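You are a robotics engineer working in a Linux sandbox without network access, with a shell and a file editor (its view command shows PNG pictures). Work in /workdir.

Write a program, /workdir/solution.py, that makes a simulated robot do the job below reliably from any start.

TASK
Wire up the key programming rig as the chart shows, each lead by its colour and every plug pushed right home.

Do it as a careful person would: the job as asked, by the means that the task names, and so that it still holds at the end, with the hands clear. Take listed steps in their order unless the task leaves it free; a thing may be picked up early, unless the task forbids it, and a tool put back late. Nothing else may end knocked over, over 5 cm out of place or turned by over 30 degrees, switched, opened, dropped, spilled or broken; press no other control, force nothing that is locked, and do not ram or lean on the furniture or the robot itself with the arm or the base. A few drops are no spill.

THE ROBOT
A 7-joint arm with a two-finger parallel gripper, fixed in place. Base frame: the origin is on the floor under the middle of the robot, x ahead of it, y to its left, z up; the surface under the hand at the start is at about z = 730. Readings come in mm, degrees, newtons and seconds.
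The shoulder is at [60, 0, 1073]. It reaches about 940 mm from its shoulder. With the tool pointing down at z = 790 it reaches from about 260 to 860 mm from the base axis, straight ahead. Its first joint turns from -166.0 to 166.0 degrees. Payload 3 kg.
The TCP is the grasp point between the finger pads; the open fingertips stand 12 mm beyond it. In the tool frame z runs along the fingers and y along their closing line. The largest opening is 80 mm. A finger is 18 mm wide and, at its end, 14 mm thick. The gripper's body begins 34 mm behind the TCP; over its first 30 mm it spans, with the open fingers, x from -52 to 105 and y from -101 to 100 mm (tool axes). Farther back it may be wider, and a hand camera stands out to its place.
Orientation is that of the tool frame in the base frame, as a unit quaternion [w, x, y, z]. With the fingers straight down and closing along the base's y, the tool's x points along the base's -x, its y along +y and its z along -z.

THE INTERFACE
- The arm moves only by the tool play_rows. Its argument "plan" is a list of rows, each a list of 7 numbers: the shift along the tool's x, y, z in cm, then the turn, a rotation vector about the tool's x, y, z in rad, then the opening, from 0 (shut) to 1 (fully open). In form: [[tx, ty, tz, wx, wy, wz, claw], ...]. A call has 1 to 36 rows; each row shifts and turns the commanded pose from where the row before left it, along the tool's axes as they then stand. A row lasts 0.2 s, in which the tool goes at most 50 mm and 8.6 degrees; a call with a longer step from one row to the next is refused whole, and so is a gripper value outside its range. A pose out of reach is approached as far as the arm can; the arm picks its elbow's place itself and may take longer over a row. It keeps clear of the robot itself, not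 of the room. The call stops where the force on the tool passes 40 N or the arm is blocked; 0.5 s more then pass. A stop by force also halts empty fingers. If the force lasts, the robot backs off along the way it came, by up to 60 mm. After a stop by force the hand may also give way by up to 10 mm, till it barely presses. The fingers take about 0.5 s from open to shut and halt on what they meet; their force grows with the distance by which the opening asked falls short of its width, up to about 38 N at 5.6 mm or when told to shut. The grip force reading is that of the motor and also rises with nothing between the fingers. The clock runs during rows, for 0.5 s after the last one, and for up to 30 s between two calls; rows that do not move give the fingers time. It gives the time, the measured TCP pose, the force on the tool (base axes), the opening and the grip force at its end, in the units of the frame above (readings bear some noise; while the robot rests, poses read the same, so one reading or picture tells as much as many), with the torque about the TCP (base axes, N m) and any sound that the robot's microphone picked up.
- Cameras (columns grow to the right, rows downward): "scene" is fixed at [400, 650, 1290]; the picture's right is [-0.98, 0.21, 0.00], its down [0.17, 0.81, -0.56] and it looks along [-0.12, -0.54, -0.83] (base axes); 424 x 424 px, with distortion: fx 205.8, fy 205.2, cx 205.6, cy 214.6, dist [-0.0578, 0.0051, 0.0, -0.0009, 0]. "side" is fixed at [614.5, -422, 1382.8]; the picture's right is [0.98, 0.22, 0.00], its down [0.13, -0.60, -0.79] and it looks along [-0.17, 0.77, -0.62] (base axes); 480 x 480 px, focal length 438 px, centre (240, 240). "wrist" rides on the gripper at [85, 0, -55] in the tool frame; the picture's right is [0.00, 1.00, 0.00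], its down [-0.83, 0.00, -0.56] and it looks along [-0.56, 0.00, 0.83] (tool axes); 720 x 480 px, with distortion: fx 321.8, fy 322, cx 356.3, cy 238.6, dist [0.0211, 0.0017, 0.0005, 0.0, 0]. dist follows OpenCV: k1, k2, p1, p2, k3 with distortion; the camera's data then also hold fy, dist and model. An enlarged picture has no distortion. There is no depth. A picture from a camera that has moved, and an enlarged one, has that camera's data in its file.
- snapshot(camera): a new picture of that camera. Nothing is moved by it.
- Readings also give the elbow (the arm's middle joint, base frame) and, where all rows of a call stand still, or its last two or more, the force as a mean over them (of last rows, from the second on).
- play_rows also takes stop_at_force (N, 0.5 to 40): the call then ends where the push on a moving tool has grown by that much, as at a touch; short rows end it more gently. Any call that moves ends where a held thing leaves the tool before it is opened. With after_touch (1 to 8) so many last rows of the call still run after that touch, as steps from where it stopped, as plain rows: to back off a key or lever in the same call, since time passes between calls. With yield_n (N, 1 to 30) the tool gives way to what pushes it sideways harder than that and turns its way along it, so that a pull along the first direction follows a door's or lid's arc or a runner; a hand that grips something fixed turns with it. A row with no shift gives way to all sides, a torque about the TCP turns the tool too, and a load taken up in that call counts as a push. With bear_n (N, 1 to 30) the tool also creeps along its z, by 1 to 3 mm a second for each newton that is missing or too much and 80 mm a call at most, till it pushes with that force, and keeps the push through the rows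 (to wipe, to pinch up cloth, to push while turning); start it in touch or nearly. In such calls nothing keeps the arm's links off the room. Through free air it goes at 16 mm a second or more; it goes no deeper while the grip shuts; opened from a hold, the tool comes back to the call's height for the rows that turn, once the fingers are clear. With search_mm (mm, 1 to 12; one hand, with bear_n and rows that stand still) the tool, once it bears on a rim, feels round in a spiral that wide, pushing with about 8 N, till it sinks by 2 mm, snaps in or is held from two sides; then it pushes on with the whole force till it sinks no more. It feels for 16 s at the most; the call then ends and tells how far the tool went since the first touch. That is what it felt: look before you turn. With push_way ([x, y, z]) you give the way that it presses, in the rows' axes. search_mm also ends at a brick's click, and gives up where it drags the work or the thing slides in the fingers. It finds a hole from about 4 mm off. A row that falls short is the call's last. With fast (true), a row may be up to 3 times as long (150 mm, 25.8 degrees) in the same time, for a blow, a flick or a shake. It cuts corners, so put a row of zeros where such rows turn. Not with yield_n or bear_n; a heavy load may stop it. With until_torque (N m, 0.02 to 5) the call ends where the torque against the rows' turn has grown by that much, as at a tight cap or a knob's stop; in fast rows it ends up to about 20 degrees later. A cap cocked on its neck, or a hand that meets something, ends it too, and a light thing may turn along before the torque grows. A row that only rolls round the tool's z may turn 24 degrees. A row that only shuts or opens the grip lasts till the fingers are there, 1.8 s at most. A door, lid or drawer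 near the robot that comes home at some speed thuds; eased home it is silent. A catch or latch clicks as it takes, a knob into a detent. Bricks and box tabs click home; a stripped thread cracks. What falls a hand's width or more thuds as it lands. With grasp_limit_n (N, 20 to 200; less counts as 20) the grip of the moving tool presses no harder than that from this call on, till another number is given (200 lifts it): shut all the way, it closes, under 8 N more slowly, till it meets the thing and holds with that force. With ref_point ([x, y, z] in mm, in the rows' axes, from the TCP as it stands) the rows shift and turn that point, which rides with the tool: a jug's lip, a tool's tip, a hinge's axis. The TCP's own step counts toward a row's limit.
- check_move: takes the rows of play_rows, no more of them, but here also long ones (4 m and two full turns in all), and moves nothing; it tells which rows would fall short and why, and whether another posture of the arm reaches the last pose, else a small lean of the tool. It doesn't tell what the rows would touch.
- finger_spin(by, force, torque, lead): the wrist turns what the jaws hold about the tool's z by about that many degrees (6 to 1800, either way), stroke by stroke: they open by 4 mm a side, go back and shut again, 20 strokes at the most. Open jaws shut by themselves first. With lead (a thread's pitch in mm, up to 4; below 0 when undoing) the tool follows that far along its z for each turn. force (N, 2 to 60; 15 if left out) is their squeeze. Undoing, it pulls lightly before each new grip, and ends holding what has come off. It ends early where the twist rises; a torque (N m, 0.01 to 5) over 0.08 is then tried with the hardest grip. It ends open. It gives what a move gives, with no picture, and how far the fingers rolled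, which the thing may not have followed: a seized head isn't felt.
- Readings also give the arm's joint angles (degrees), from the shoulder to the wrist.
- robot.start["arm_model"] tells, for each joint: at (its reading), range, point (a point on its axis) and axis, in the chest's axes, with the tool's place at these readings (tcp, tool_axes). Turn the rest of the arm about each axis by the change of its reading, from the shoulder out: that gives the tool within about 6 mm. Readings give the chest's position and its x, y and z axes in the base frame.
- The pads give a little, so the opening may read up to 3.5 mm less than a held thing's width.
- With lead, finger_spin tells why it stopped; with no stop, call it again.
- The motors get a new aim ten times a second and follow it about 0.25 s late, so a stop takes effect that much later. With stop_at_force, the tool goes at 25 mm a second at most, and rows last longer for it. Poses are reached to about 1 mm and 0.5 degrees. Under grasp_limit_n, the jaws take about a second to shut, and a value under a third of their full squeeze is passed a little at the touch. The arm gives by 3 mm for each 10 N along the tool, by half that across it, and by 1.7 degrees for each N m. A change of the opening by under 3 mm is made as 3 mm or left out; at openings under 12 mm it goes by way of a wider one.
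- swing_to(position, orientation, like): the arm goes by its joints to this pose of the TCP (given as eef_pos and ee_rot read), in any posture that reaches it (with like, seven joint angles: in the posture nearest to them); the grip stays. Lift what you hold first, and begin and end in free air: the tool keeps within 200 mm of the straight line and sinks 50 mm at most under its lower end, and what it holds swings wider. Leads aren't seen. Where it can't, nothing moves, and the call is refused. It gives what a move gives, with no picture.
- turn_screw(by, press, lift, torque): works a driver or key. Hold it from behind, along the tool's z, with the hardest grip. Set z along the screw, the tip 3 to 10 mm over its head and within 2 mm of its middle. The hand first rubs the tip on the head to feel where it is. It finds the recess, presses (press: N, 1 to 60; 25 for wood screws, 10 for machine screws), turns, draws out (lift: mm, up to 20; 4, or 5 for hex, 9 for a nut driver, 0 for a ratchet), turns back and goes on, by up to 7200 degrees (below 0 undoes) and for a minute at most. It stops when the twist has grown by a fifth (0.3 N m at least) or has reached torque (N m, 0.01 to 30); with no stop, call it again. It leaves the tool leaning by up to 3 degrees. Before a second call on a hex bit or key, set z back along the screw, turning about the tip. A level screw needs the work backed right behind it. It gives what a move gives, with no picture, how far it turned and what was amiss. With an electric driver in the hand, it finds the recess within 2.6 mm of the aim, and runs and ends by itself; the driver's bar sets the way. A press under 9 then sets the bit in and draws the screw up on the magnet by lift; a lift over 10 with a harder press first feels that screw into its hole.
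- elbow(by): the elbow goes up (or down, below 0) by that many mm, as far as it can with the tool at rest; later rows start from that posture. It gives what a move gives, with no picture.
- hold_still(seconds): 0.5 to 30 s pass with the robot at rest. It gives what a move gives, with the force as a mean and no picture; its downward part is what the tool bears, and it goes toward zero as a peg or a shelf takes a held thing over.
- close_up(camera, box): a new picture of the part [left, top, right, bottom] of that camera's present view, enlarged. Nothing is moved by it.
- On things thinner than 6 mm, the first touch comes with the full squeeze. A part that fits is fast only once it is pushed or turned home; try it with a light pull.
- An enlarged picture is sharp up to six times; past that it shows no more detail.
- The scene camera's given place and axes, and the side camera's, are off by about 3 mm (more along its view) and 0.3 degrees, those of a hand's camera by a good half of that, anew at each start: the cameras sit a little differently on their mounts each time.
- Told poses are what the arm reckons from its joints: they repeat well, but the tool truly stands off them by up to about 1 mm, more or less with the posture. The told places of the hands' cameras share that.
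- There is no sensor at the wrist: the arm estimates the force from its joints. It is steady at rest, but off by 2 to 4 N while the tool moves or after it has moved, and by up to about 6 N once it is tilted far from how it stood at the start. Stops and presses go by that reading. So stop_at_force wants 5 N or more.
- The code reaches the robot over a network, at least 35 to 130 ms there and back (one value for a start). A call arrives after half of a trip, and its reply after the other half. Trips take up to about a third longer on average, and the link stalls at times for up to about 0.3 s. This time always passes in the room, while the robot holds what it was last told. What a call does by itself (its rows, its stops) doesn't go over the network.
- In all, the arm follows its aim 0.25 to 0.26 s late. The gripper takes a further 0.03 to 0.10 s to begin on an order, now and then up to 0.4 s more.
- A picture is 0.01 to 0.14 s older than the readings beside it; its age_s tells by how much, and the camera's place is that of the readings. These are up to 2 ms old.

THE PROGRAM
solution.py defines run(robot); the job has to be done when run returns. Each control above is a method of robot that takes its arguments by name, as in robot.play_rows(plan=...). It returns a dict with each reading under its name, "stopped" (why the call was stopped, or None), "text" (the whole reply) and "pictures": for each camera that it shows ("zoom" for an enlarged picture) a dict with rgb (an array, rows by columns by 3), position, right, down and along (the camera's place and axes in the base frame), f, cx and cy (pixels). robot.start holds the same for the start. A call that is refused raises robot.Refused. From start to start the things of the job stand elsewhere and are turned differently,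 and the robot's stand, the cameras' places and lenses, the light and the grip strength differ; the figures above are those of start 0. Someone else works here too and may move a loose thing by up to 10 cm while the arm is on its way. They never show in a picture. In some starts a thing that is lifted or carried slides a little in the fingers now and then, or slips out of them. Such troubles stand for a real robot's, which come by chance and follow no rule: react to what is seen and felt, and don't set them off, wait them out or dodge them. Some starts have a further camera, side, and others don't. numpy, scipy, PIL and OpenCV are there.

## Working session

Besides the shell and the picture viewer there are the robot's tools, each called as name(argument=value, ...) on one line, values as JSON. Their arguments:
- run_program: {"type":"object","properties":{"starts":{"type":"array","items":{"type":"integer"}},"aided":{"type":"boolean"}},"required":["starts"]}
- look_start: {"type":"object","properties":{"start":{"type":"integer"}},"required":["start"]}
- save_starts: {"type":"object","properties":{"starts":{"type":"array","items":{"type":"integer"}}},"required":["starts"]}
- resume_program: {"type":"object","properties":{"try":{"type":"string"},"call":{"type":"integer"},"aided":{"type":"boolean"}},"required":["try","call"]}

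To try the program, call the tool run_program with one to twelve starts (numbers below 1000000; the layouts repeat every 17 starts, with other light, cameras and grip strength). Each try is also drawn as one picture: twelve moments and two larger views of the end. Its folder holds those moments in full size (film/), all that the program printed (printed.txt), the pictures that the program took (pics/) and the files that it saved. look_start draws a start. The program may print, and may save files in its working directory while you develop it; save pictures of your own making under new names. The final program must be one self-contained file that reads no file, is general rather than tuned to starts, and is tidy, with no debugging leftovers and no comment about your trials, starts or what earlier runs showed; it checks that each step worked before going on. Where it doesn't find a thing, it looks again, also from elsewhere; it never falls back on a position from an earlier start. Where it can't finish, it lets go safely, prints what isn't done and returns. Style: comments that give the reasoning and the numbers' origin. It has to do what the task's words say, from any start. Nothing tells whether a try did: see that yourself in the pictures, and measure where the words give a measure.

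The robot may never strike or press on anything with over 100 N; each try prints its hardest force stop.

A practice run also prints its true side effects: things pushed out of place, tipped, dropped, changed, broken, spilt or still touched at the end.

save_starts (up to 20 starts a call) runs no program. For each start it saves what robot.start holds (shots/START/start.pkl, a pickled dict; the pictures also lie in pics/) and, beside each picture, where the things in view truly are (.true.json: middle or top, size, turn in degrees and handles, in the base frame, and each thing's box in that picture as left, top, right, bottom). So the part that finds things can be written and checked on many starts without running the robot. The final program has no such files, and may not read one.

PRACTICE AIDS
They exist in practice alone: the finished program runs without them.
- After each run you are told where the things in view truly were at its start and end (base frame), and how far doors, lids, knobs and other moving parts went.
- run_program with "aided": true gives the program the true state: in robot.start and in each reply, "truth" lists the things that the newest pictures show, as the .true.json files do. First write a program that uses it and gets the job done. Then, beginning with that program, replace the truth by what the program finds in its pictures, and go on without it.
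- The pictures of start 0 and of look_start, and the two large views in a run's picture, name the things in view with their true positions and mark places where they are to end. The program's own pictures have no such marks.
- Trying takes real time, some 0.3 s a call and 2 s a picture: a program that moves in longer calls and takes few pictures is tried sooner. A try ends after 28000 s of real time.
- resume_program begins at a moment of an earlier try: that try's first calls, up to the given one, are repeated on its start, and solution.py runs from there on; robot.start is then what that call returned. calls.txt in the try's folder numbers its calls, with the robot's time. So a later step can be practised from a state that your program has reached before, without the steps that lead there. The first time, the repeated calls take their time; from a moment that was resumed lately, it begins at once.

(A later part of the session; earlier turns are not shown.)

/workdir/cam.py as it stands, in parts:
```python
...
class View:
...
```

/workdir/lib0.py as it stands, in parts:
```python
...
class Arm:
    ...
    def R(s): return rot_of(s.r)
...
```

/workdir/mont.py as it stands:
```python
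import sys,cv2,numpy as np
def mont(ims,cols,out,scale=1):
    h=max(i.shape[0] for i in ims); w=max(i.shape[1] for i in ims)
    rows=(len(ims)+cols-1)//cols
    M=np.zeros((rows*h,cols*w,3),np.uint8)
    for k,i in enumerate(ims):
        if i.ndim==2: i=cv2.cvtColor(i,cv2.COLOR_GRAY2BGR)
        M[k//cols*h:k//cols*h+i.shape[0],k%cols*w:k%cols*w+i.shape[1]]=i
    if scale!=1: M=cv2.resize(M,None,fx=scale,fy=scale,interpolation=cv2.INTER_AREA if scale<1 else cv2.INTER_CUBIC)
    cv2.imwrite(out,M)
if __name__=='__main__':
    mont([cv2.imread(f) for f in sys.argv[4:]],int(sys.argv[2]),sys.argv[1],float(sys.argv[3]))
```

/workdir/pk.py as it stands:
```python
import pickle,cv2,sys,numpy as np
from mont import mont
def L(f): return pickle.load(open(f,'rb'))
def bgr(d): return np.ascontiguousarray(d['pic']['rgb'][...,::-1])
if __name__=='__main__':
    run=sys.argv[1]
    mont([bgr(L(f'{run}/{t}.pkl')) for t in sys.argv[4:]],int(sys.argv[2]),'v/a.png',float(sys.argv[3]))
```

```bash
cd /workdir; cat > t3.py <<'E'
from pk import *; from cam import *
import time,glob
from scipy.spatial.transform import Rotation as Rot
np.set_printoptions(suppress=True,precision=2,linewidth=150)
def find(pics,table=730):
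    res=10; X,Y=np.meshgrid(np.arange(-600,1300,res),np.arange(-1100,1100,res))
    P=np.stack([X,Y,np.full(X.shape,table+65)],-1).astype(float)
    tot=np.zeros(X.shape+(3,),np.float32); cnt=np.zeros(X.shape,np.float32)
    for p in pics:
        v=View(p); rgb=v.rgb.astype(np.float32)+8
        r,g,b=cv2.split(rgb)
        m=np.stack([(b>1.35*r)&(b>1.1*g),(r>1.55*g)&(r>1.55*b),(g>1.2*r)&(g>1.1*b)],-1).astype(np.float32)
        c=(P-v.o)@v.M.T; ok=c[...,2]>.45*np.linalg.norm(c,axis=-1)
        uv=v.px(P).astype(np.float32); uv[~ok]=-9
        tot+=cv2.remap(m,uv[...,0],uv[...,1],cv2.INTER_LINEAR)
        cnt+=cv2.remap(np.ones(r.shape,np.float32),uv[...,0],uv[...,1],cv2.INTER_LINEAR)
    M=cv2.GaussianBlur(tot/np.maximum(cnt,1)[...,None],(0,0),2)
    best=[]
    for yaw in range(0,360,3):
        n=np.array([np.cos(np.radians(yaw)),np.sin(np.radians(yaw))]); u=np.array([n[1],-n[0]])
        def at(k,a,b=30):
            d=(a*u+b*n)/res
            return cv2.warpAffine(M[...,k],np.array([[1,0,-d[0]],[0,1,-d[1]]]),X.shape[::-1])
        s=np.cbrt((at(0,82)+at(0,142))*(at(1,321)+at(1,381))*at(2,565)/4)*np.maximum(0,1-2*at(0,231)-2*at(1,231)-2*at(1,473))
        i=np.unravel_index(s.argmax(),s.shape); best.append((s[i],X[i],Y[i],yaw))
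    return sorted(best)[::-1]
for s in range(37):
    d=L(f'shots/{s}/start.pkl'); t=time.time()
    w=d['pictures']['wrist']; q=d['ee_rot']; R=Rot.from_quat(q[1:]+q[:1]).as_matrix()
    b=find(d['pictures'].values()); b2=find([d['pictures'][k] for k in('scene','wrist')]); b3=find([d['pictures']['scene']])
    print(s,np.array(b[0]),np.array(b2[0]),np.array(b3[0]),'side' in d['pictures'],R.T@(w['position']-d['eef_pos']),R.T@w['along'],w['f'],w['cx'],w['cy'],round(time.time()-t,1))
E
python3 t3.py
```

```text
0 [  0.44 390.   530.    45.  ] [  0.38 380.   520.    48.  ] [  0.18 410.   580.    42.  ] True [ 85.7   -0.39 -55.1 ] [-0.56 -0.    0.83] 321.8 356.3 238.6 1.0
1 [  0.6 380.  530.   45. ] [  0.6 380.  520.   48. ] [  0.76 380.   530.    45.  ] True [ 85.5   0.5 -55.1] [-0.56 -0.    0.83] 321.8 356.3 238.6 1.0
2 [  0.42 280.   570.    42.  ] [  0.42 280.   560.    45.  ] [  0.55 590.   620.    54.  ] True [ 85.1  -0.8 -54.8] [-0.56 -0.    0.83] 321.8 356.3 238.6 1.0
3 [  0.55 490.   560.    45.  ] [  0.51 480.   560.    45.  ] [  0.43 480.   560.    45.  ] True [ 86.    0.2 -54.7] [-0.56  0.    0.83] 321.8 356.3 238.6 1.0
4 [  0.51 420.   490.    45.  ] [  0.46 420.   490.    45.  ] [  0.28 410.   480.    48.  ] True [ 84.2    0.28 -54.8 ] [-0.56 -0.    0.83] 321.8 356.3 238.6 1.0
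5 [  0.54 440.   590.    45.  ] [  0.55 440.   590.    45.  ] [  0.48 390.   520.    45.  ] True [ 84.37  -0.79 -55.01] [-0.56 -0.    0.83] 321.8 356.3 238.6 1.0
6 [  0.64 490.   500.    45.  ] [  0.61 490.   500.    45.  ] [  0.86 500.   520.    42.  ] True [ 84.7   0.5 -55.2] [-0.56  0.    0.83] 321.8 356.3 238.6 1.0
7 [  0.44 270.   560.    45.  ] [  0.39 290.   570.    42.  ] [  0.53 710.   680.    48.  ] True [ 85.9  -0.3 -55.2] [-0.56 -0.    0.83] 321.8 356.3 238.6 1.0
8 [  0.45 350.   560.    45.  ] [  0.39 350.   550.    51.  ] [  0. 770. 170. 231.] True [ 85.    -0.98 -55.1 ] [-0.56  0.    0.83] 321.8 356.3 238.6 1.0
9 [  0.48 340.   630.    45.  ] [  0.45 350.   640.    42.  ] [  0.43 340.   640.    45.  ] True [ 84.2   -0.23 -54.7 ] [-0.56 -0.    0.83] 321.8 356.3 238.6 1.1
10 [  0.38 300.   510.    51.  ] [  0.35 780.   790.    42.  ] [  0.55 740.   590.    51.  ] True [ 84.7   0.4 -55.1] [-0.56  0.    0.83] 321.8 356.3 238.6 1.1
11 [  0.52 380.   600.    45.  ] [  0.47 380.   590.    45.  ] [  0.54 650.   770.    60.  ] True [ 86.1   -0.33 -55.  ] [-0.56  0.    0.83] 321.8 356.3 238.6 1.1
12 [  0.37 380.   460.    42.  ] [  0.27 390.   460.    42.  ] [  0.38 680.   520.    57.  ] True [ 84.5   0.4 -54.8] [-0.56  0.    0.83] 321.8 356.3 238.6 1.2
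13 [  0.46 420.   490.    45.  ] [  0.39 410.   490.    45.  ] [  0.16 450.   540.    42.  ] True [ 86.2   -0.03 -54.9 ] [-0.56 -0.    0.83] 321.8 356.3 238.6 1.1
14 [  0.58 800.   790.    57.  ] [  0.25 450.   530.    48.  ] [  0.28 450.   530.    48.  ] True [ 84.5  -0.3 -55. ] [-0.56 -0.    0.83] 321.8 356.3 238.6 1.1
15 [  0.41 350.   560.    45.  ] [  0.36 340.   550.    48.  ] [  0.25 330.   550.    48.  ] True [ 84.7   -0.51 -55.  ] [-0.56 -0.    0.83] 321.8 356.3 238.6 1.1
16 [  0.38 340.   560.    45.  ] [  0.29 330.   550.    51.  ] [  0.09 320.   550.    51.  ] True [ 85.5   -0.27 -55.  ] [-0.56  0.    0.83] 321.8 356.3 238.6 1.2
17 [  0.43 380.   520.    45.  ] [  0.34 390.   540.    42.  ] [  0.44 750.   620.    51.  ] True [ 84.7   0.6 -55. ] [-0.56  0.    0.83] 321.8 356.3 238.6 1.2
18 [  0.41 380.   530.    45.  ] [   0.36 1060.    870.      0.  ] [  0.29 600.   690.    42.  ] True [ 84.6   0.7 -54.9] [-0.56  0.    0.83] 321.8 356.3 238.6 1.1
19 [  0.39 270.   560.    45.  ] [  0.44 280.   570.    45.  ] [  0.33 500.   670.    54.  ] True [ 84.4   -0.13 -55.2 ] [-0.56 -0.    0.83] 321.8 356.3 238.6 1.2
20 [  0.52 500.   560.    45.  ] [  0.46 500.   560.    45.  ] [  0.55 510.   560.    45.  ] True [ 85.41   0.6  -55.13] [-0.56 -0.    0.83] 321.8 356.3 238.6 1.1
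21 [  0.39 420.   490.    45.  ] [  0.31 410.   490.    45.  ] [  0.33 610.   670.    54.  ] True [ 85.   -0.5 -55. ] [-0.56  0.    0.83] 321.8 356.3 238.6 1.1
22 [  0.53 450.   590.    45.  ] [  0.46 460.   590.    45.  ] [  0.61 850.   730.    48.  ] True [ 84.4    0.27 -54.9 ] [-0.56 -0.    0.83] 321.8 356.3 238.6 1.1
23 [  0.46 490.   490.    45.  ] [  0.42 490.   490.    45.  ] [  0.45 740.   560.    54.  ] True [ 84.3   0.  -55.1] [-0.56 -0.    0.83] 321.8 356.3 238.6 1.1
24 [  0.42 270.   560.    45.  ] [  0.42 270.   570.    45.  ] [  0.38 260.   560.    45.  ] True [ 85.8  -0.6 -55.2] [-0.56  0.    0.83] 321.8 356.3 238.6 1.2
25 [  0.46 350.   550.    45.  ] [  0.4 350.  560.   45. ] [  0.45 630.   700.    54.  ] True [ 85.6   0.4 -55. ] [-0.56  0.    0.83] 321.8 356.3 238.6 1.1
26 [  0.36 360.   640.    42.  ] [  0.29 350.   620.    51.  ] [  0.21 350.   650.    48.  ] True [ 85.6   0.  -55.1] [-0.56 -0.    0.83] 321.8 356.3 238.6 1.2
27 [  0.32 310.   520.    45.  ] [  0.31 900.   770.    24.  ] [  0.45 700.   600.    51.  ] True [ 85.    0.9 -55. ] [-0.56  0.    0.83] 321.8 356.3 238.6 1.1
28 [  0.43 380.   590.    45.  ] [  0.36 380.   590.    45.  ] [  0.4 630.  740.   57. ] True [ 85.29  -0.9  -55.07] [-0.56  0.    0.83] 321.8 356.3 238.6 1.1
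29 [  0.49 380.   460.    45.  ] [  0.43 380.   460.    45.  ] [  0.44 650.   540.    63.  ] True [ 85.53   0.8  -54.68] [-0.56 -0.    0.83] 321.8 356.3 238.6 1.1
30 [  0.53 420.   490.    45.  ] [  0.49 410.   490.    45.  ] [  0.59 740.   620.    60.  ] True [ 85.4   -0.63 -55.1 ] [-0.56  0.    0.83] 321.8 356.3 238.6 1.1
31 [  0.64 450.   520.    45.  ] [  0.71 440.   520.    45.  ] [  0.73 460.   530.    42.  ] True [ 85.73  -0.13 -55.19] [-0.56 -0.    0.83] 321.8 356.3 238.6 1.2
32 [  0.66 350.   560.    45.  ] [  0.7 350.  570.   45. ] [  0.78 350.   570.    45.  ] True [ 83.99  -0.29 -54.97] [-0.56 -0.    0.83] 321.8 356.3 238.6 1.1
33 [  0.66 350.   560.    45.  ] [  0.67 340.   560.    45.  ] [  0.82 340.   560.    45.  ] True [ 85.8   0.5 -55. ] [-0.56 -0.    0.83] 321.8 356.3 238.6 1.2
34 [  0.6 380.  530.   45. ] [  0.67 370.   520.    45.  ] [  0.69 370.   520.    45.  ] True [ 85.6   0.3 -54.9] [-0.56 -0.    0.83] 321.8 356.3 238.6 1.2
35 [  0.38 380.   520.    45.  ] [  0.34 710.   650.    45.  ] [  0.52 680.   670.    42.  ] True [ 85.61  -0.71 -54.93] [-0.56  0.    0.83] 321.8 356.3 238.6 1.2
36 [  0.44 280.   560.    45.  ] [  0.38 280.   570.    45.  ] [  0.2 270.  560.   48. ] True [ 85.7   0.6 -55.1] [-0.56  0.    0.83] 321.8 356.3 238.6 1.1
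```

```bash
cd /workdir; mkdir -p src; cat > src/a_base.py <<'E'
import cv2
import numpy as np
from scipy import ndimage
from scipy.optimize import least_squares
from scipy.spatial.transform import Rotation

UP = np.array([0.0, 0.0, 1.0])
SHOULDER = np.array([60.0, 0.0, 1073.0])


class Trouble(Exception):
    """A step did not work; the message says which."""


def spin(axis, degrees):
    return Rotation.from_euler(axis, degrees, degrees=True).as_matrix()


def heading(degrees):
    return spin("z", degrees)[:, 0]


def wrap(degrees):
    return (degrees + 180.0) % 360.0 - 180.0


def tool_axes(yaw, pitch=0.0):
    """Fingers down, the camera behind them looking along `yaw`; `pitch` swings the tips ahead."""
    return spin("z", yaw) @ spin("y", -pitch) @ np.diag([-1.0, 1.0, -1.0])


class View:
    """A picture with its camera. `o` is the camera's place, the rows of `M` are its axes."""

    def __init__(self, pic):
        self.rgb = pic["rgb"]
        self.o = np.array(pic["position"], float)
        left, _, right = np.linalg.svd(np.array([pic["right"], pic["down"], pic["along"]], float))
        self.M = left @ right
        self.K = np.array([[pic["f"], 0, pic["cx"]], [0, pic.get("fy", pic["f"]), pic["cy"]], [0, 0, 1.0]])
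        self.dist = np.array(pic.get("dist", np.zeros(5)), float)

    def pixel(self, points):
        """Where points show; those far outside the view get a pixel outside the picture."""
        c = (np.asarray(points, float) - self.o) @ self.M.T
        ahead = c[..., 2] > 0.4 * np.linalg.norm(c, axis=-1)
        depth = np.where(ahead, c[..., 2], 1e9)
        x, y = c[..., 0] / depth, c[..., 1] / depth
        r2 = x * x + y * y
        k1, k2, p1, p2, k3 = self.dist
        gain = 1 + r2 * (k1 + r2 * (k2 + r2 * k3))
        col = (x * gain + 2 * p1 * x * y + p2 * (r2 + 2 * x * x)) * self.K[0, 0] + self.K[0, 2]
        row = (y * gain + 2 * p2 * x * y + p1 * (r2 + 2 * y * y)) * self.K[1, 1] + self.K[1, 2]
        return np.where(ahead[..., None], np.stack([col, row], -1), -999.0)

    def rays(self, pixels):
        flat = cv2.undistortPoints(np.asarray(pixels, float).reshape(-1, 1, 2), self.K, self.dist).reshape(-1, 2)
        way = np.c_[flat, np.ones(len(flat))] @ self.M
        return way / np.linalg.norm(way, axis=1, keepdims=True)

    def shows(self, pixels, margin=0):
        rows, cols = self.rgb.shape[:2]
        return np.all((pixels >= margin) & (pixels <= np.array([cols, rows]) - 1 - margin), axis=-1)


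def sample(image, pixels):
    """Values of an image at an (a, b, 2) array of pixels; zero outside it."""
    pixels = np.asarray(pixels, np.float32)
    return cv2.remap(image, pixels[..., 0], pixels[..., 1], cv2.INTER_LINEAR)


class Arm:
    """Moves given as poses in the base frame, and the hand camera."""

    def __init__(self, robot):
        self.robot = robot
        self.state = robot.start
        self.claw = min(1.0, self.state["opening"] / 80)
        self.aim, self.aim_axes = self.place, self.axes
        self.mount_error = np.zeros(3)
        self.lens = View(robot.start["pictures"]["wrist"])

    @property
    def place(self):
        return np.array(self.state["eef_pos"], float)

    @property
    def axes(self):
        w, x, y, z = self.state["ee_rot"]
        return Rotation.from_quat([x, y, z, w]).as_matrix()

    @property
    def force(self):
        return np.array(self.state["force"], float)

    def rows(self, poses, step):
        """Rows from the commanded pose through `poses`, at most `step` mm and 8 degrees each."""
        place, axes, rows = self.aim, self.aim_axes, []
        for goal, goal_axes in poses:
            turn = Rotation.from_matrix(axes.T @ goal_axes).as_rotvec()
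            count = int(np.ceil(max(np.linalg.norm(goal - place) / step, np.degrees(np.linalg.norm(turn)) / 8, 1)))
            for _ in range(count):
                rows.append([*(axes.T @ (goal - place) / count / 10), *(turn / count), self.claw])
                axes = axes @ Rotation.from_rotvec(turn / count).as_matrix()
            place = goal
        return np.array(rows).tolist()

    def play(self, rows, **options):
        """Runs rows and keeps track of the commanded pose. True if all of them were reached."""
        for first in range(0, len(rows), 36):
            part = rows[first:first + 36]
            self.state = self.robot.play_rows(plan=part, **options)
            if self.state["stopped"] or "out of reach" in self.state["text"]:
                self.aim, self.aim_axes = self.place, self.axes
                return False
            for row in part:
                self.aim = self.aim + self.aim_axes @ row[:3] * 10
                self.aim_axes = self.aim_axes @ Rotation.from_rotvec(row[3:6]).as_matrix()
        return True

    def move(self, *poses, step=45, **options):
        return self.play(self.rows(poses, step), **options)

    def grip(self, opening, **options):
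        self.claw = opening / 80
        self.play([[0, 0, 0, 0, 0, 0, self.claw]], **options)

    def look(self, at=None, zoom=1):
        """A hand-camera view, enlarged about the point `at` if one is given."""
        if at is None:
            view = View(self.robot.snapshot(camera="wrist")["pictures"]["wrist"])
        else:
            size = np.array(self.lens.rgb.shape[1::-1])
            half = size / zoom / 2
            middle = np.clip(self.camera().pixel(at), half, size - half)
            box = [int(round(x)) for x in (*(middle - half), *(middle + half))]
            view = View(self.robot.close_up(camera="wrist", box=box)["pictures"]["zoom"])
        view.o = view.o + self.axes @ self.mount_error
        return view

    def camera(self):
        """The hand camera as it stands now, without taking a picture."""
        self.lens.o = self.place + self.axes @ (CAMERA_PLACE + self.mount_error)
        self.lens.M = CAMERA_AXES @ self.axes.T
        return self.lens


CAMERA_PLACE = np.array([85.0, 0.0, -55.0])
CAMERA_AXES = np.array([[0, 1, 0], [-0.8264, 0, -0.5631], [-0.5631, 0, 0.8264]])
E
cat > src/b_rig.py <<'E'


def rig_guesses(views, table):
    """Likely (first socket, heading) pairs, best first, from the blue, red and green cases in a row."""
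    cell = 10
    x, y = np.meshgrid(np.arange(-1000, 1100, cell), np.arange(-1000, 1000, cell))
    points = np.stack([x, y, np.full(x.shape, table + 65)], -1).astype(float)
    total, seen = np.zeros(x.shape + (3,), np.float32), np.zeros(x.shape, np.float32)
    for view in views:
        r, g, b = cv2.split(view.rgb.astype(np.float32) + 8)
        hues = np.stack([(b > 1.35 * r) & (b > 1.1 * g), (r > 1.55 * g) & (r > 1.55 * b),
                         (g > 1.2 * r) & (g > 1.1 * b)], -1)
        pixels = view.pixel(points)
        total += sample(hues.astype(np.float32), pixels)
        seen += view.shows(pixels)
    share = total / np.maximum(seen, 1)[..., None]
    share[np.hypot(x - SHOULDER[0], y) > 930] = 0
    share = cv2.GaussianBlur(share, (0, 0), 2)
    guesses = []
    for yaw in range(0, 360, 3):
        def at(hue, along):
            shift = (along * heading(yaw - 90) + 30 * heading(yaw)) / cell
            return cv2.warpAffine(share[..., hue], np.array([[1, 0, -shift[0]], [0, 1, -shift[1]]]), x.shape[::-1])
        score = np.cbrt((at(0, 82) + at(0, 142)) * (at(1, 321) + at(1, 381)) * at(2, 565) / 4)
        score *= np.maximum(0, 1 - 2 * (at(0, 231) + at(1, 231) + at(1, 473)))
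        best = np.unravel_index(score.argmax(), score.shape)
        guesses.append((score[best], np.array([x[best], y[best], table], float), yaw))
    guesses.sort(key=lambda guess: -guess[0])
    return guesses
E
cat > dev.py <<'E'


import pickle as _pk, time as _tm
def dump(tag,view,arm,**k):
    _pk.dump(dict(v=dict(view.__dict__),pos=arm.place,R=arm.axes,state={a:b for a,b in arm.state.items() if a!='pictures'},**k),open(f'{tag}.pkl','wb'))
def rep(arm,tag=''):
    s=arm.state
    print(tag,'t',s['time'],'e',np.round(arm.place-arm.aim,1),'F',s['force'],'T',s['torque'],'o',s['opening'],s['grip_force'],'j',s['joint angles'],[l for l in s['text'].split('\n') if l.split(':')[0] not in ('time','eef_pos','ee_rot','force','torque','opening','grip_force','joint angles','elbow','chest position','chest axes') and not l.startswith('joints allow')])
E
cat > e1.py <<'E'
def run(robot):
    arm=Arm(robot)
    s,o,yaw=rig_guesses([View(p) for p in robot.start['pictures'].values()],730)[0]
    print(s,o,yaw); n=heading(yaw); u=heading(yaw-90)
    arm.move((o+282*u-170*n+300*UP,tool_axes(yaw,0))); rep(arm); dump('chart',arm.look(),arm)
    truth=[]
    for i,k in enumerate([60,300,540]):
        arm.move((o+k*u-140*n+220*UP,tool_axes(yaw,-20))); rep(arm); dump(f'top{i}',arm.look(),arm,truth=robot.start['truth'])
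    for i,k in enumerate([465,282,100]):
        arm.move((o+k*u-120*n+170*UP,tool_axes(yaw,5))); rep(arm); dump(f'rig{i}',arm.look(),arm)
    for g in [80,17,0]:
        arm.grip(g)
        if g==80:
            for sg in (-1,1): dump(f'f80_{sg}',arm.look(arm.place+arm.axes@[9,sg*49,3],4),arm)
        else: dump(f'f{g}',arm.look(arm.place+arm.axes@[9,0,3],3),arm)
    arm.grip(32)
    T=[t for t in robot.start['truth'] if 'plug' in t['name']]
    for i,t in enumerate(T[::2]):
        c=np.array(t['centre']); y=t['yaw']+90
        arm.move((c+95*UP+10*heading(y),tool_axes(y,0))); rep(arm); dump(f'near{i}',arm.look(),arm,truth=t); dump(f'nearz{i}',arm.look(c,3),arm,truth=t)
E
cat src/a_base.py src/b_rig.py dev.py e1.py > solution.py
```

```text
(no output)
```

run_program(starts=[0,1,2,3,4,5,6,7,8,9,10,11], aided=true)

```text
start 0: the program ran to its end; ended at 31 s after 37 calls; force stops 0; side effects: none; picture: runs/008_start0/film.png
truly, at the start (base frame, mm): green lead middle [241.0, 427.0, 734.0]; green plug middle [306.0, 509.0, 737.0], turned -53.0 degrees; green plug middle [338.0, 467.0, 737.0], turned -53.0 degrees; black lead middle [325.0, 334.0, 734.0]; black plug middle [393.0, 400.0, 737.0], turned -61.0 degrees; black plug middle [418.0, 355.0, 737.0], turned -61.0 degrees; white lead middle [439.0, 206.0, 734.0]; white plug middle [451.0, 298.0, 737.0], turned -23.0 degrees; white plug middle [500.0, 280.0, 737.0], turned -24.0 degrees; yellow lead middle [513.0, 159.0, 734.0]; yellow plug middle [560.0, 247.0, 737.0], turned -43.0 degrees; yellow plug middle [596.0, 209.0, 737.0], turned -44.0 degrees; blue lead middle [585.0, 65.0, 734.0]; blue plug middle [620.0, 155.0, 737.0], turned -37.0 degrees; blue plug middle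 [662.0, 123.0, 737.0], turned -37.0 degrees; red lead middle [589.0, -35.0, 734.0]
truly, at the end (base frame, mm): green lead middle [241.0, 427.0, 734.0]; green plug middle [306.0, 509.0, 737.0], turned -53.0 degrees; green plug middle [338.0, 467.0, 737.0], turned -53.0 degrees; black lead middle [325.0, 334.0, 734.0]; black plug middle [393.0, 400.0, 737.0], turned -61.0 degrees; black plug middle [418.0, 355.0, 737.0], turned -61.0 degrees; white lead middle [439.0, 206.0, 734.0]; white plug middle [451.0, 298.0, 737.0], turned -23.0 degrees; white plug middle [500.0, 280.0, 737.0], turned -24.0 degrees; yellow lead middle [513.0, 159.0, 734.0]; yellow plug middle [560.0, 247.0, 737.0], turned -43.0 degrees; yellow plug middle [596.0, 209.0, 737.0], turned -44.0 degrees; blue lead middle [585.0, 65.0, 734.0]; blue plug middle [620.0, 155.0, 737.0], turned -37.0 degrees; blue plug middle [662.0, 123.0, 737.0], turned -37.0 degrees; red lead middle [589.0, -35.0, 734.0]
0.4437913 [390. 530. 730.] 45
 t 3.1 e [-0.1  0.7  0.2] F [-1.5, 0.0, -0.6] T [-0.1, -0.07, -0.15] o 79.9 0.1 j [56.6, -13.8, -28.5, 138.5, -8.1, 53.9, -11.3] []
 t 5.9 e [ 1.1 -0.4  0. ] F [0.4, 1.1, 0.6] T [-0.32, -0.04, -0.04] o 79.9 0.1 j [66.8, 8.0, -13.4, 125.0, 5.1, 67.1, 5.3] []
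 t 8.7 e [-0.5  0.7  0.5] F [0.4, 0.4, 0.8] T [-0.2, 0.26, 0.02] o 79.9 0.0 j [55.5, 11.5, -28.0, 121.7, -0.6, 67.1, -17.7] []
 t 10.6 e [0.3 1.  0.4] F [0.2, 0.8, -0.2] T [-0.3, 0.04, -0.07] o 79.9 0.1 j [34.1, 31.5, -31.1, 95.8, 3.3, 72.3, -41.8] []
 t 12.1 e [-0.3  0.5  0.8] F [-0.6, -0.4, 2.0] T [-0.15, 0.01, -0.01] o 79.9 0.1 j [37.0, 20.3, -26.0, 122.3, 19.3, 36.5, -47.3] []
 t 14.6 e [ 0.3 -0.6  0.6] F [-0.2, -0.2, 0.6] T [-0.17, 0.04, -0.01] o 79.9 0.0 j [51.9, 8.3, -22.6, 139.0, 9.4, 29.0, -23.2] []
 t 16.4 e [ 0.  -0.2  1.2] F [0.4, -1.4, 1.1] T [0.09, 0.1, -0.13] o 79.9 0.1 j [64.0, 5.2, -13.8, 142.7, 1.5, 27.4, 4.3] []
 t 22.9 e [-0.4  0.2  0.4] F [-1.0, -0.8, 1.9] T [-0.06, -0.08, 0.03] o 32.1 0.1 j [73.6, 26.4, -9.5, 121.8, 7.7, 32.6, 21.5] []
 t 25.2 e [ 0.1  0.4 -0.7] F [-0.4, -0.8, 1.3] T [0.0, -0.02, -0.02] o 32.1 0.1 j [63.5, 21.5, -12.8, 130.9, 9.3, 28.7, 14.1] []
 t 27.1 e [-0.9  0.6  0.1] F [-1.4, -1.1, 0.2] T [-0.01, 0.03, 0.01] o 32.1 0.2 j [48.4, 17.5, -9.6, 137.3, 6.5, 25.5, -33.7] []
 t 28.7 e [0.1 0.2 0.3] F [-0.9, -0.3, 1.4] T [-0.03, 0.03, -0.17] o 32.1 0.0 j [40.7, 25.9, -13.5, 123.2, 10.9, 32.2, -27.7] []
 t 30.3 e [-0.  0.  0.] F [-1.0, 0.4, 0.4] T [-0.19, -0.11, 0.01] o 32.1 0.1 j [31.0, 28.8, -14.7, 118.4, 12.2, 34.3, -44.9] []

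start 1: the program ran to its end; ended at 29 s after 37 calls; force stops 0; side effects: none; picture: runs/008_start1/film.png
truly, at the start (base frame, mm): green lead middle [261.0, 394.0, 734.0]; green plug middle [331.0, 472.0, 737.0], turned -56.0 degrees; green plug middle [360.0, 429.0, 737.0], turned -56.0 degrees; black lead middle [321.0, 298.0, 734.0]; black plug middle [374.0, 376.0, 737.0], turned -50.0 degrees; black plug middle [407.0, 337.0, 737.0], turned -50.0 degrees; white lead middle [387.0, 207.0, 734.0]; white plug middle [437.0, 287.0, 737.0], turned -48.0 degrees; white plug middle [472.0, 248.0, 737.0], turned -48.0 degrees; yellow lead middle [515.0, 212.0, 734.0]; yellow plug middle [529.0, 297.0, 737.0], turned -76.0 degrees; yellow plug middle [541.0, 246.0, 737.0], turned -76.0 degrees; blue lead middle [528.0, 158.0, 734.0]; blue plug middle [604.0, 219.0, 738.0], turned -66.0 degrees; blue plug middle [625.0, 171.0, 737.0], turned -66.0 degrees; red lead middle [625.0, -39.0, 734.0]
truly, at the end (base frame, mm): green lead middle [261.0, 394.0, 734.0]; green plug middle [331.0, 472.0, 737.0], turned -56.0 degrees; green plug middle [360.0, 429.0, 737.0], turned -56.0 degrees; black lead middle [321.0, 298.0, 734.0]; black plug middle [374.0, 376.0, 737.0], turned -50.0 degrees; black plug middle [407.0, 337.0, 737.0], turned -50.0 degrees; white lead middle [387.0, 207.0, 734.0]; white plug middle [437.0, 287.0, 737.0], turned -48.0 degrees; white plug middle [472.0, 248.0, 737.0], turned -48.0 degrees; yellow lead middle [515.0, 212.0, 734.0]; yellow plug middle [529.0, 297.0, 737.0], turned -76.0 degrees; yellow plug middle [541.0, 246.0, 737.0], turned -76.0 degrees; blue lead middle [528.0, 158.0, 734.0]; blue plug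 middle [604.0, 219.0, 738.0], turned -66.0 degrees; blue plug middle [625.0, 171.0, 737.0], turned -66.0 degrees; red lead middle [625.0, -39.0, 734.0]
0.5951981 [380. 530. 730.] 45
 t 2.3 e [ 0.4 -0.6  0.1] F [-1.4, 0.1, -2.3] T [0.07, -0.05, 0.14] o 80.0 0.1 j [47.4, -14.5, -19.3, 140.2, -5.7, 53.5, -12.9] []
 t 4.3 e [-0.5 -0.2 -0.3] F [-1.6, -0.3, -1.4] T [0.22, -0.23, 0.04] o 80.0 0.1 j [58.5, 7.0, -3.7, 126.2, 3.8, 66.8, 7.7] []
 t 7.0 e [-0.3  1.  -0.6] F [0.5, 0.1, -1.2] T [-0.01, 0.01, 0.07] o 80.0 0.1 j [48.0, 9.6, -19.6, 123.5, -2.9, 66.6, -15.2] []
 t 9.2 e [-0.5 -0.3 -0.8] F [-1.7, -0.4, -0.9] T [0.2, -0.13, 0.13] o 80.0 0.2 j [29.6, 28.3, -24.9, 98.8, -1.1, 70.9, -38.6] []
 t 10.7 e [-0.4  0.5  0.4] F [0.8, -2.7, -0.9] T [0.38, 0.0, 0.1] o 80.0 0.0 j [29.0, 17.8, -17.7, 124.6, 13.8, 35.0, -43.6] []
 t 13.2 e [ 0.4 -0.7 -0.5] F [0.1, -2.4, -0.8] T [0.29, 0.01, 0.2] o 80.0 0.0 j [42.2, 6.8, -12.6, 140.7, 5.9, 28.3, -20.3] []
 t 15.0 e [ 0.3 -0.3 -0.4] F [1.2, -2.8, 1.8] T [0.42, 0.07, 0.13] o 80.0 0.0 j [54.0, 4.3, -3.2, 143.9, -0.7, 27.0, 6.6] []
 t 20.9 e [ 0.3 -0.3 -0.7] F [-0.8, -3.0, -0.6] T [0.39, 0.01, 0.21] o 31.9 0.2 j [64.2, 23.7, -4.4, 126.3, 3.4, 30.3, 23.1] []
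 t 22.4 e [ 0.4 -0.6 -0.1] F [0.0, 0.8, -0.6] T [0.03, -0.01, 0.02] o 31.9 0.1 j [54.8, 17.2, -4.6, 137.5, 3.5, 25.2, 7.2] []
 t 24.7 e [ 0.3  0.7 -0.4] F [-0.3, -2.3, -1.2] T [0.41, -0.06, 0.02] o 31.9 0.0 j [44.5, 15.6, -6.5, 140.3, 4.3, 24.2, -7.7] []
 t 27.1 e [ 0.5 -0.6  0.6] F [-1.5, -0.9, -2.3] T [0.07, -0.16, 0.02] o 31.9 0.0 j [45.6, 25.5, -13.1, 123.8, 10.3, 31.7, 10.9] []
 t 28.6 e [ 0.2  0.  -0.4] F [0.7, -1.1, -1.4] T [0.18, 0.09, 0.07] o 31.9 0.1 j [33.4, 29.4, -11.5, 116.6, 10.3, 35.1, -9.4] []

start 2: the program ran to its end; ended at 27 s after 37 calls; force stops 0; side effects: none; picture: runs/008_start2/film.png
truly, at the start (base frame, mm): green lead middle [124.0, 455.0, 733.0]; green plug middle [195.0, 533.0, 737.0], turned -58.0 degrees; green plug middle [223.0, 489.0, 737.0], turned -58.0 degrees; black lead middle [245.0, 370.0, 734.0]; black plug middle [307.0, 441.0, 737.0], turned -57.0 degrees; black plug middle [335.0, 398.0, 737.0], turned -57.0 degrees; white lead middle [315.0, 258.0, 735.0]; white plug middle [351.0, 346.0, 737.0], turned -39.0 degrees; white plug middle [392.0, 313.0, 737.0], turned -38.0 degrees; yellow lead middle [383.0, 253.0, 734.0]; yellow plug middle [462.0, 309.0, 737.0], turned -70.0 degrees; yellow plug middle [480.0, 260.0, 737.0], turned -70.0 degrees; blue lead middle [446.0, 151.0, 734.0]; blue plug middle [514.0, 220.0, 737.0], turned -60.0 degrees; blue plug middle [540.0, 176.0, 737.0], turned -60.0 degrees; red lead middle [469.0, 1.0, 733.0]
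truly, at the end (base frame, mm): green lead middle [124.0, 455.0, 733.0]; green plug middle [195.0, 533.0, 737.0], turned -58.0 degrees; green plug middle [223.0, 489.0, 737.0], turned -58.0 degrees; black lead middle [245.0, 370.0, 734.0]; black plug middle [307.0, 441.0, 737.0], turned -57.0 degrees; black plug middle [335.0, 398.0, 737.0], turned -57.0 degrees; white lead middle [315.0, 258.0, 735.0]; white plug middle [351.0, 346.0, 737.0], turned -39.0 degrees; white plug middle [392.0, 313.0, 737.0], turned -38.0 degrees; yellow lead middle [383.0, 253.0, 734.0]; yellow plug middle [462.0, 309.0, 737.0], turned -70.0 degrees; yellow plug middle [480.0, 260.0, 737.0], turned -70.0 degrees; blue lead middle [446.0, 151.0, 734.0]; blue plug middle [514.0, 220.0, 737.0], turned -60.0 degrees; blue plug middle [540.0, 176.0, 737.0], turned -60.0 degrees; red lead middle [469.0, 1.0, 733.0]
0.42021784 [280. 570. 730.] 42
 t 2.2 e [-0.9  0.3 -0.6] F [-1.4, -0.9, -0.5] T [0.18, -0.1, 0.09] o 79.9 0.1 j [30.9, -28.4, 10.3, 153.2, 5.9, 54.8, -5.4] []
 t 4.2 e [-0.8 -0.1 -0.4] F [-0.3, -0.6, -0.6] T [0.02, -0.07, 0.09] o 79.9 0.0 j [40.1, 5.0, 27.3, 130.0, 7.0, 63.9, 21.6] []
 t 6.2 e [-0.3  0.1 -0.3] F [0.8, -0.2, 0.4] T [0.22, -0.02, 0.08] o 79.9 0.0 j [25.4, -3.0, 13.6, 138.8, -0.2, 63.9, -3.1] []
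 t 8.8 e [-0.2  1.3 -0.3] F [-0.4, 0.5, 0.8] T [0.28, -0.01, -0.06] o 79.9 0.0 j [11.7, 7.7, 0.6, 125.6, -10.7, 64.6, -23.6] []
 t 11.0 e [0.1 0.5 0.1] F [-0.4, -0.5, 1.6] T [0.15, 0.01, -0.09] o 79.9 0.0 j [13.5, 1.9, 4.5, 147.1, 4.0, 26.7, -27.6] []
 t 12.7 e [-0.3  0.2  0.2] F [-1.2, -1.9, -0.4] T [0.45, -0.22, 0.1] o 79.9 0.1 j [24.6, -4.2, 17.2, 154.8, 2.6, 24.3, -2.5] []
 t 14.5 e [-0.2  0.2  0.1] F [0.2, 0.4, 0.5] T [0.12, 0.08, 0.02] o 79.9 0.1 j [34.4, 1.4, 30.1, 147.9, -5.9, 26.5, 27.6] []
 t 20.3 e [-0.6  0.3 -0.6] F [-1.1, -1.9, -0.4] T [0.46, -0.08, 0.12] o 32.0 0.0 j [50.2, 26.5, 23.9, 124.7, -19.9, 32.7, 56.9] []
 t 22.5 e [-1.1  0.5 -0.8] F [-2.0, -0.1, 0.0] T [0.21, -0.21, -0.18] o 32.0 0.0 j [35.9, 20.8, 22.7, 134.0, -17.3, 27.7, 39.5] []
 t 23.8 e [-0.5  0.8 -0.5] F [-0.8, 1.7, 0.0] T [-0.04, 0.06, 0.01] o 32.0 0.1 j [21.6, 14.7, 25.9, 144.2, -15.5, 23.1, 9.8] []
 t 25.4 e [0.  0.3 0.1] F [0.2, 0.3, 0.2] T [0.25, -0.12, 0.29] o 32.0 0.2 j [19.5, 20.1, 16.5, 133.6, -11.5, 27.7, 25.5] []
 t 26.7 e [-0.6 -0.2 -0.8] F [0.4, -0.8, -0.5] T [0.37, 0.1, 0.04] o 32.0 0.2 j [8.5, 19.9, 16.2, 134.1, -11.2, 27.5, 3.7] []

start 3: the program ran to its end; ended at 24 s after 37 calls; force stops 0; side effects: none; picture: runs/008_start3/film.png
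truly, at the start (base frame, mm): green lead middle [375.0, 412.0, 736.0]; green plug middle [402.0, 512.0, 737.0], turned -30.0 degrees; green plug middle [448.0, 489.0, 738.0], turned -29.0 degrees; black lead middle [401.0, 377.0, 734.0]; black plug middle [482.0, 437.0, 737.0], turned -63.0 degrees; black plug middle [488.0, 384.0, 737.0], turned -66.0 degrees; white lead middle [491.0, 249.0, 734.0]; white plug middle [545.0, 326.0, 737.0], turned -51.0 degrees; white plug middle [578.0, 286.0, 737.0], turned -51.0 degrees; yellow lead middle [590.0, 157.0, 734.0]; yellow plug middle [613.0, 251.0, 737.0], turned -29.0 degrees; yellow plug middle [658.0, 226.0, 737.0], turned -29.0 degrees; blue lead middle [697.0, 100.0, 734.0]; blue plug middle [710.0, 196.0, 737.0], turned -23.0 degrees; blue plug middle [758.0, 176.0, 737.0], turned -23.0 degrees; red lead middle [783.0, -2.0, 734.0]
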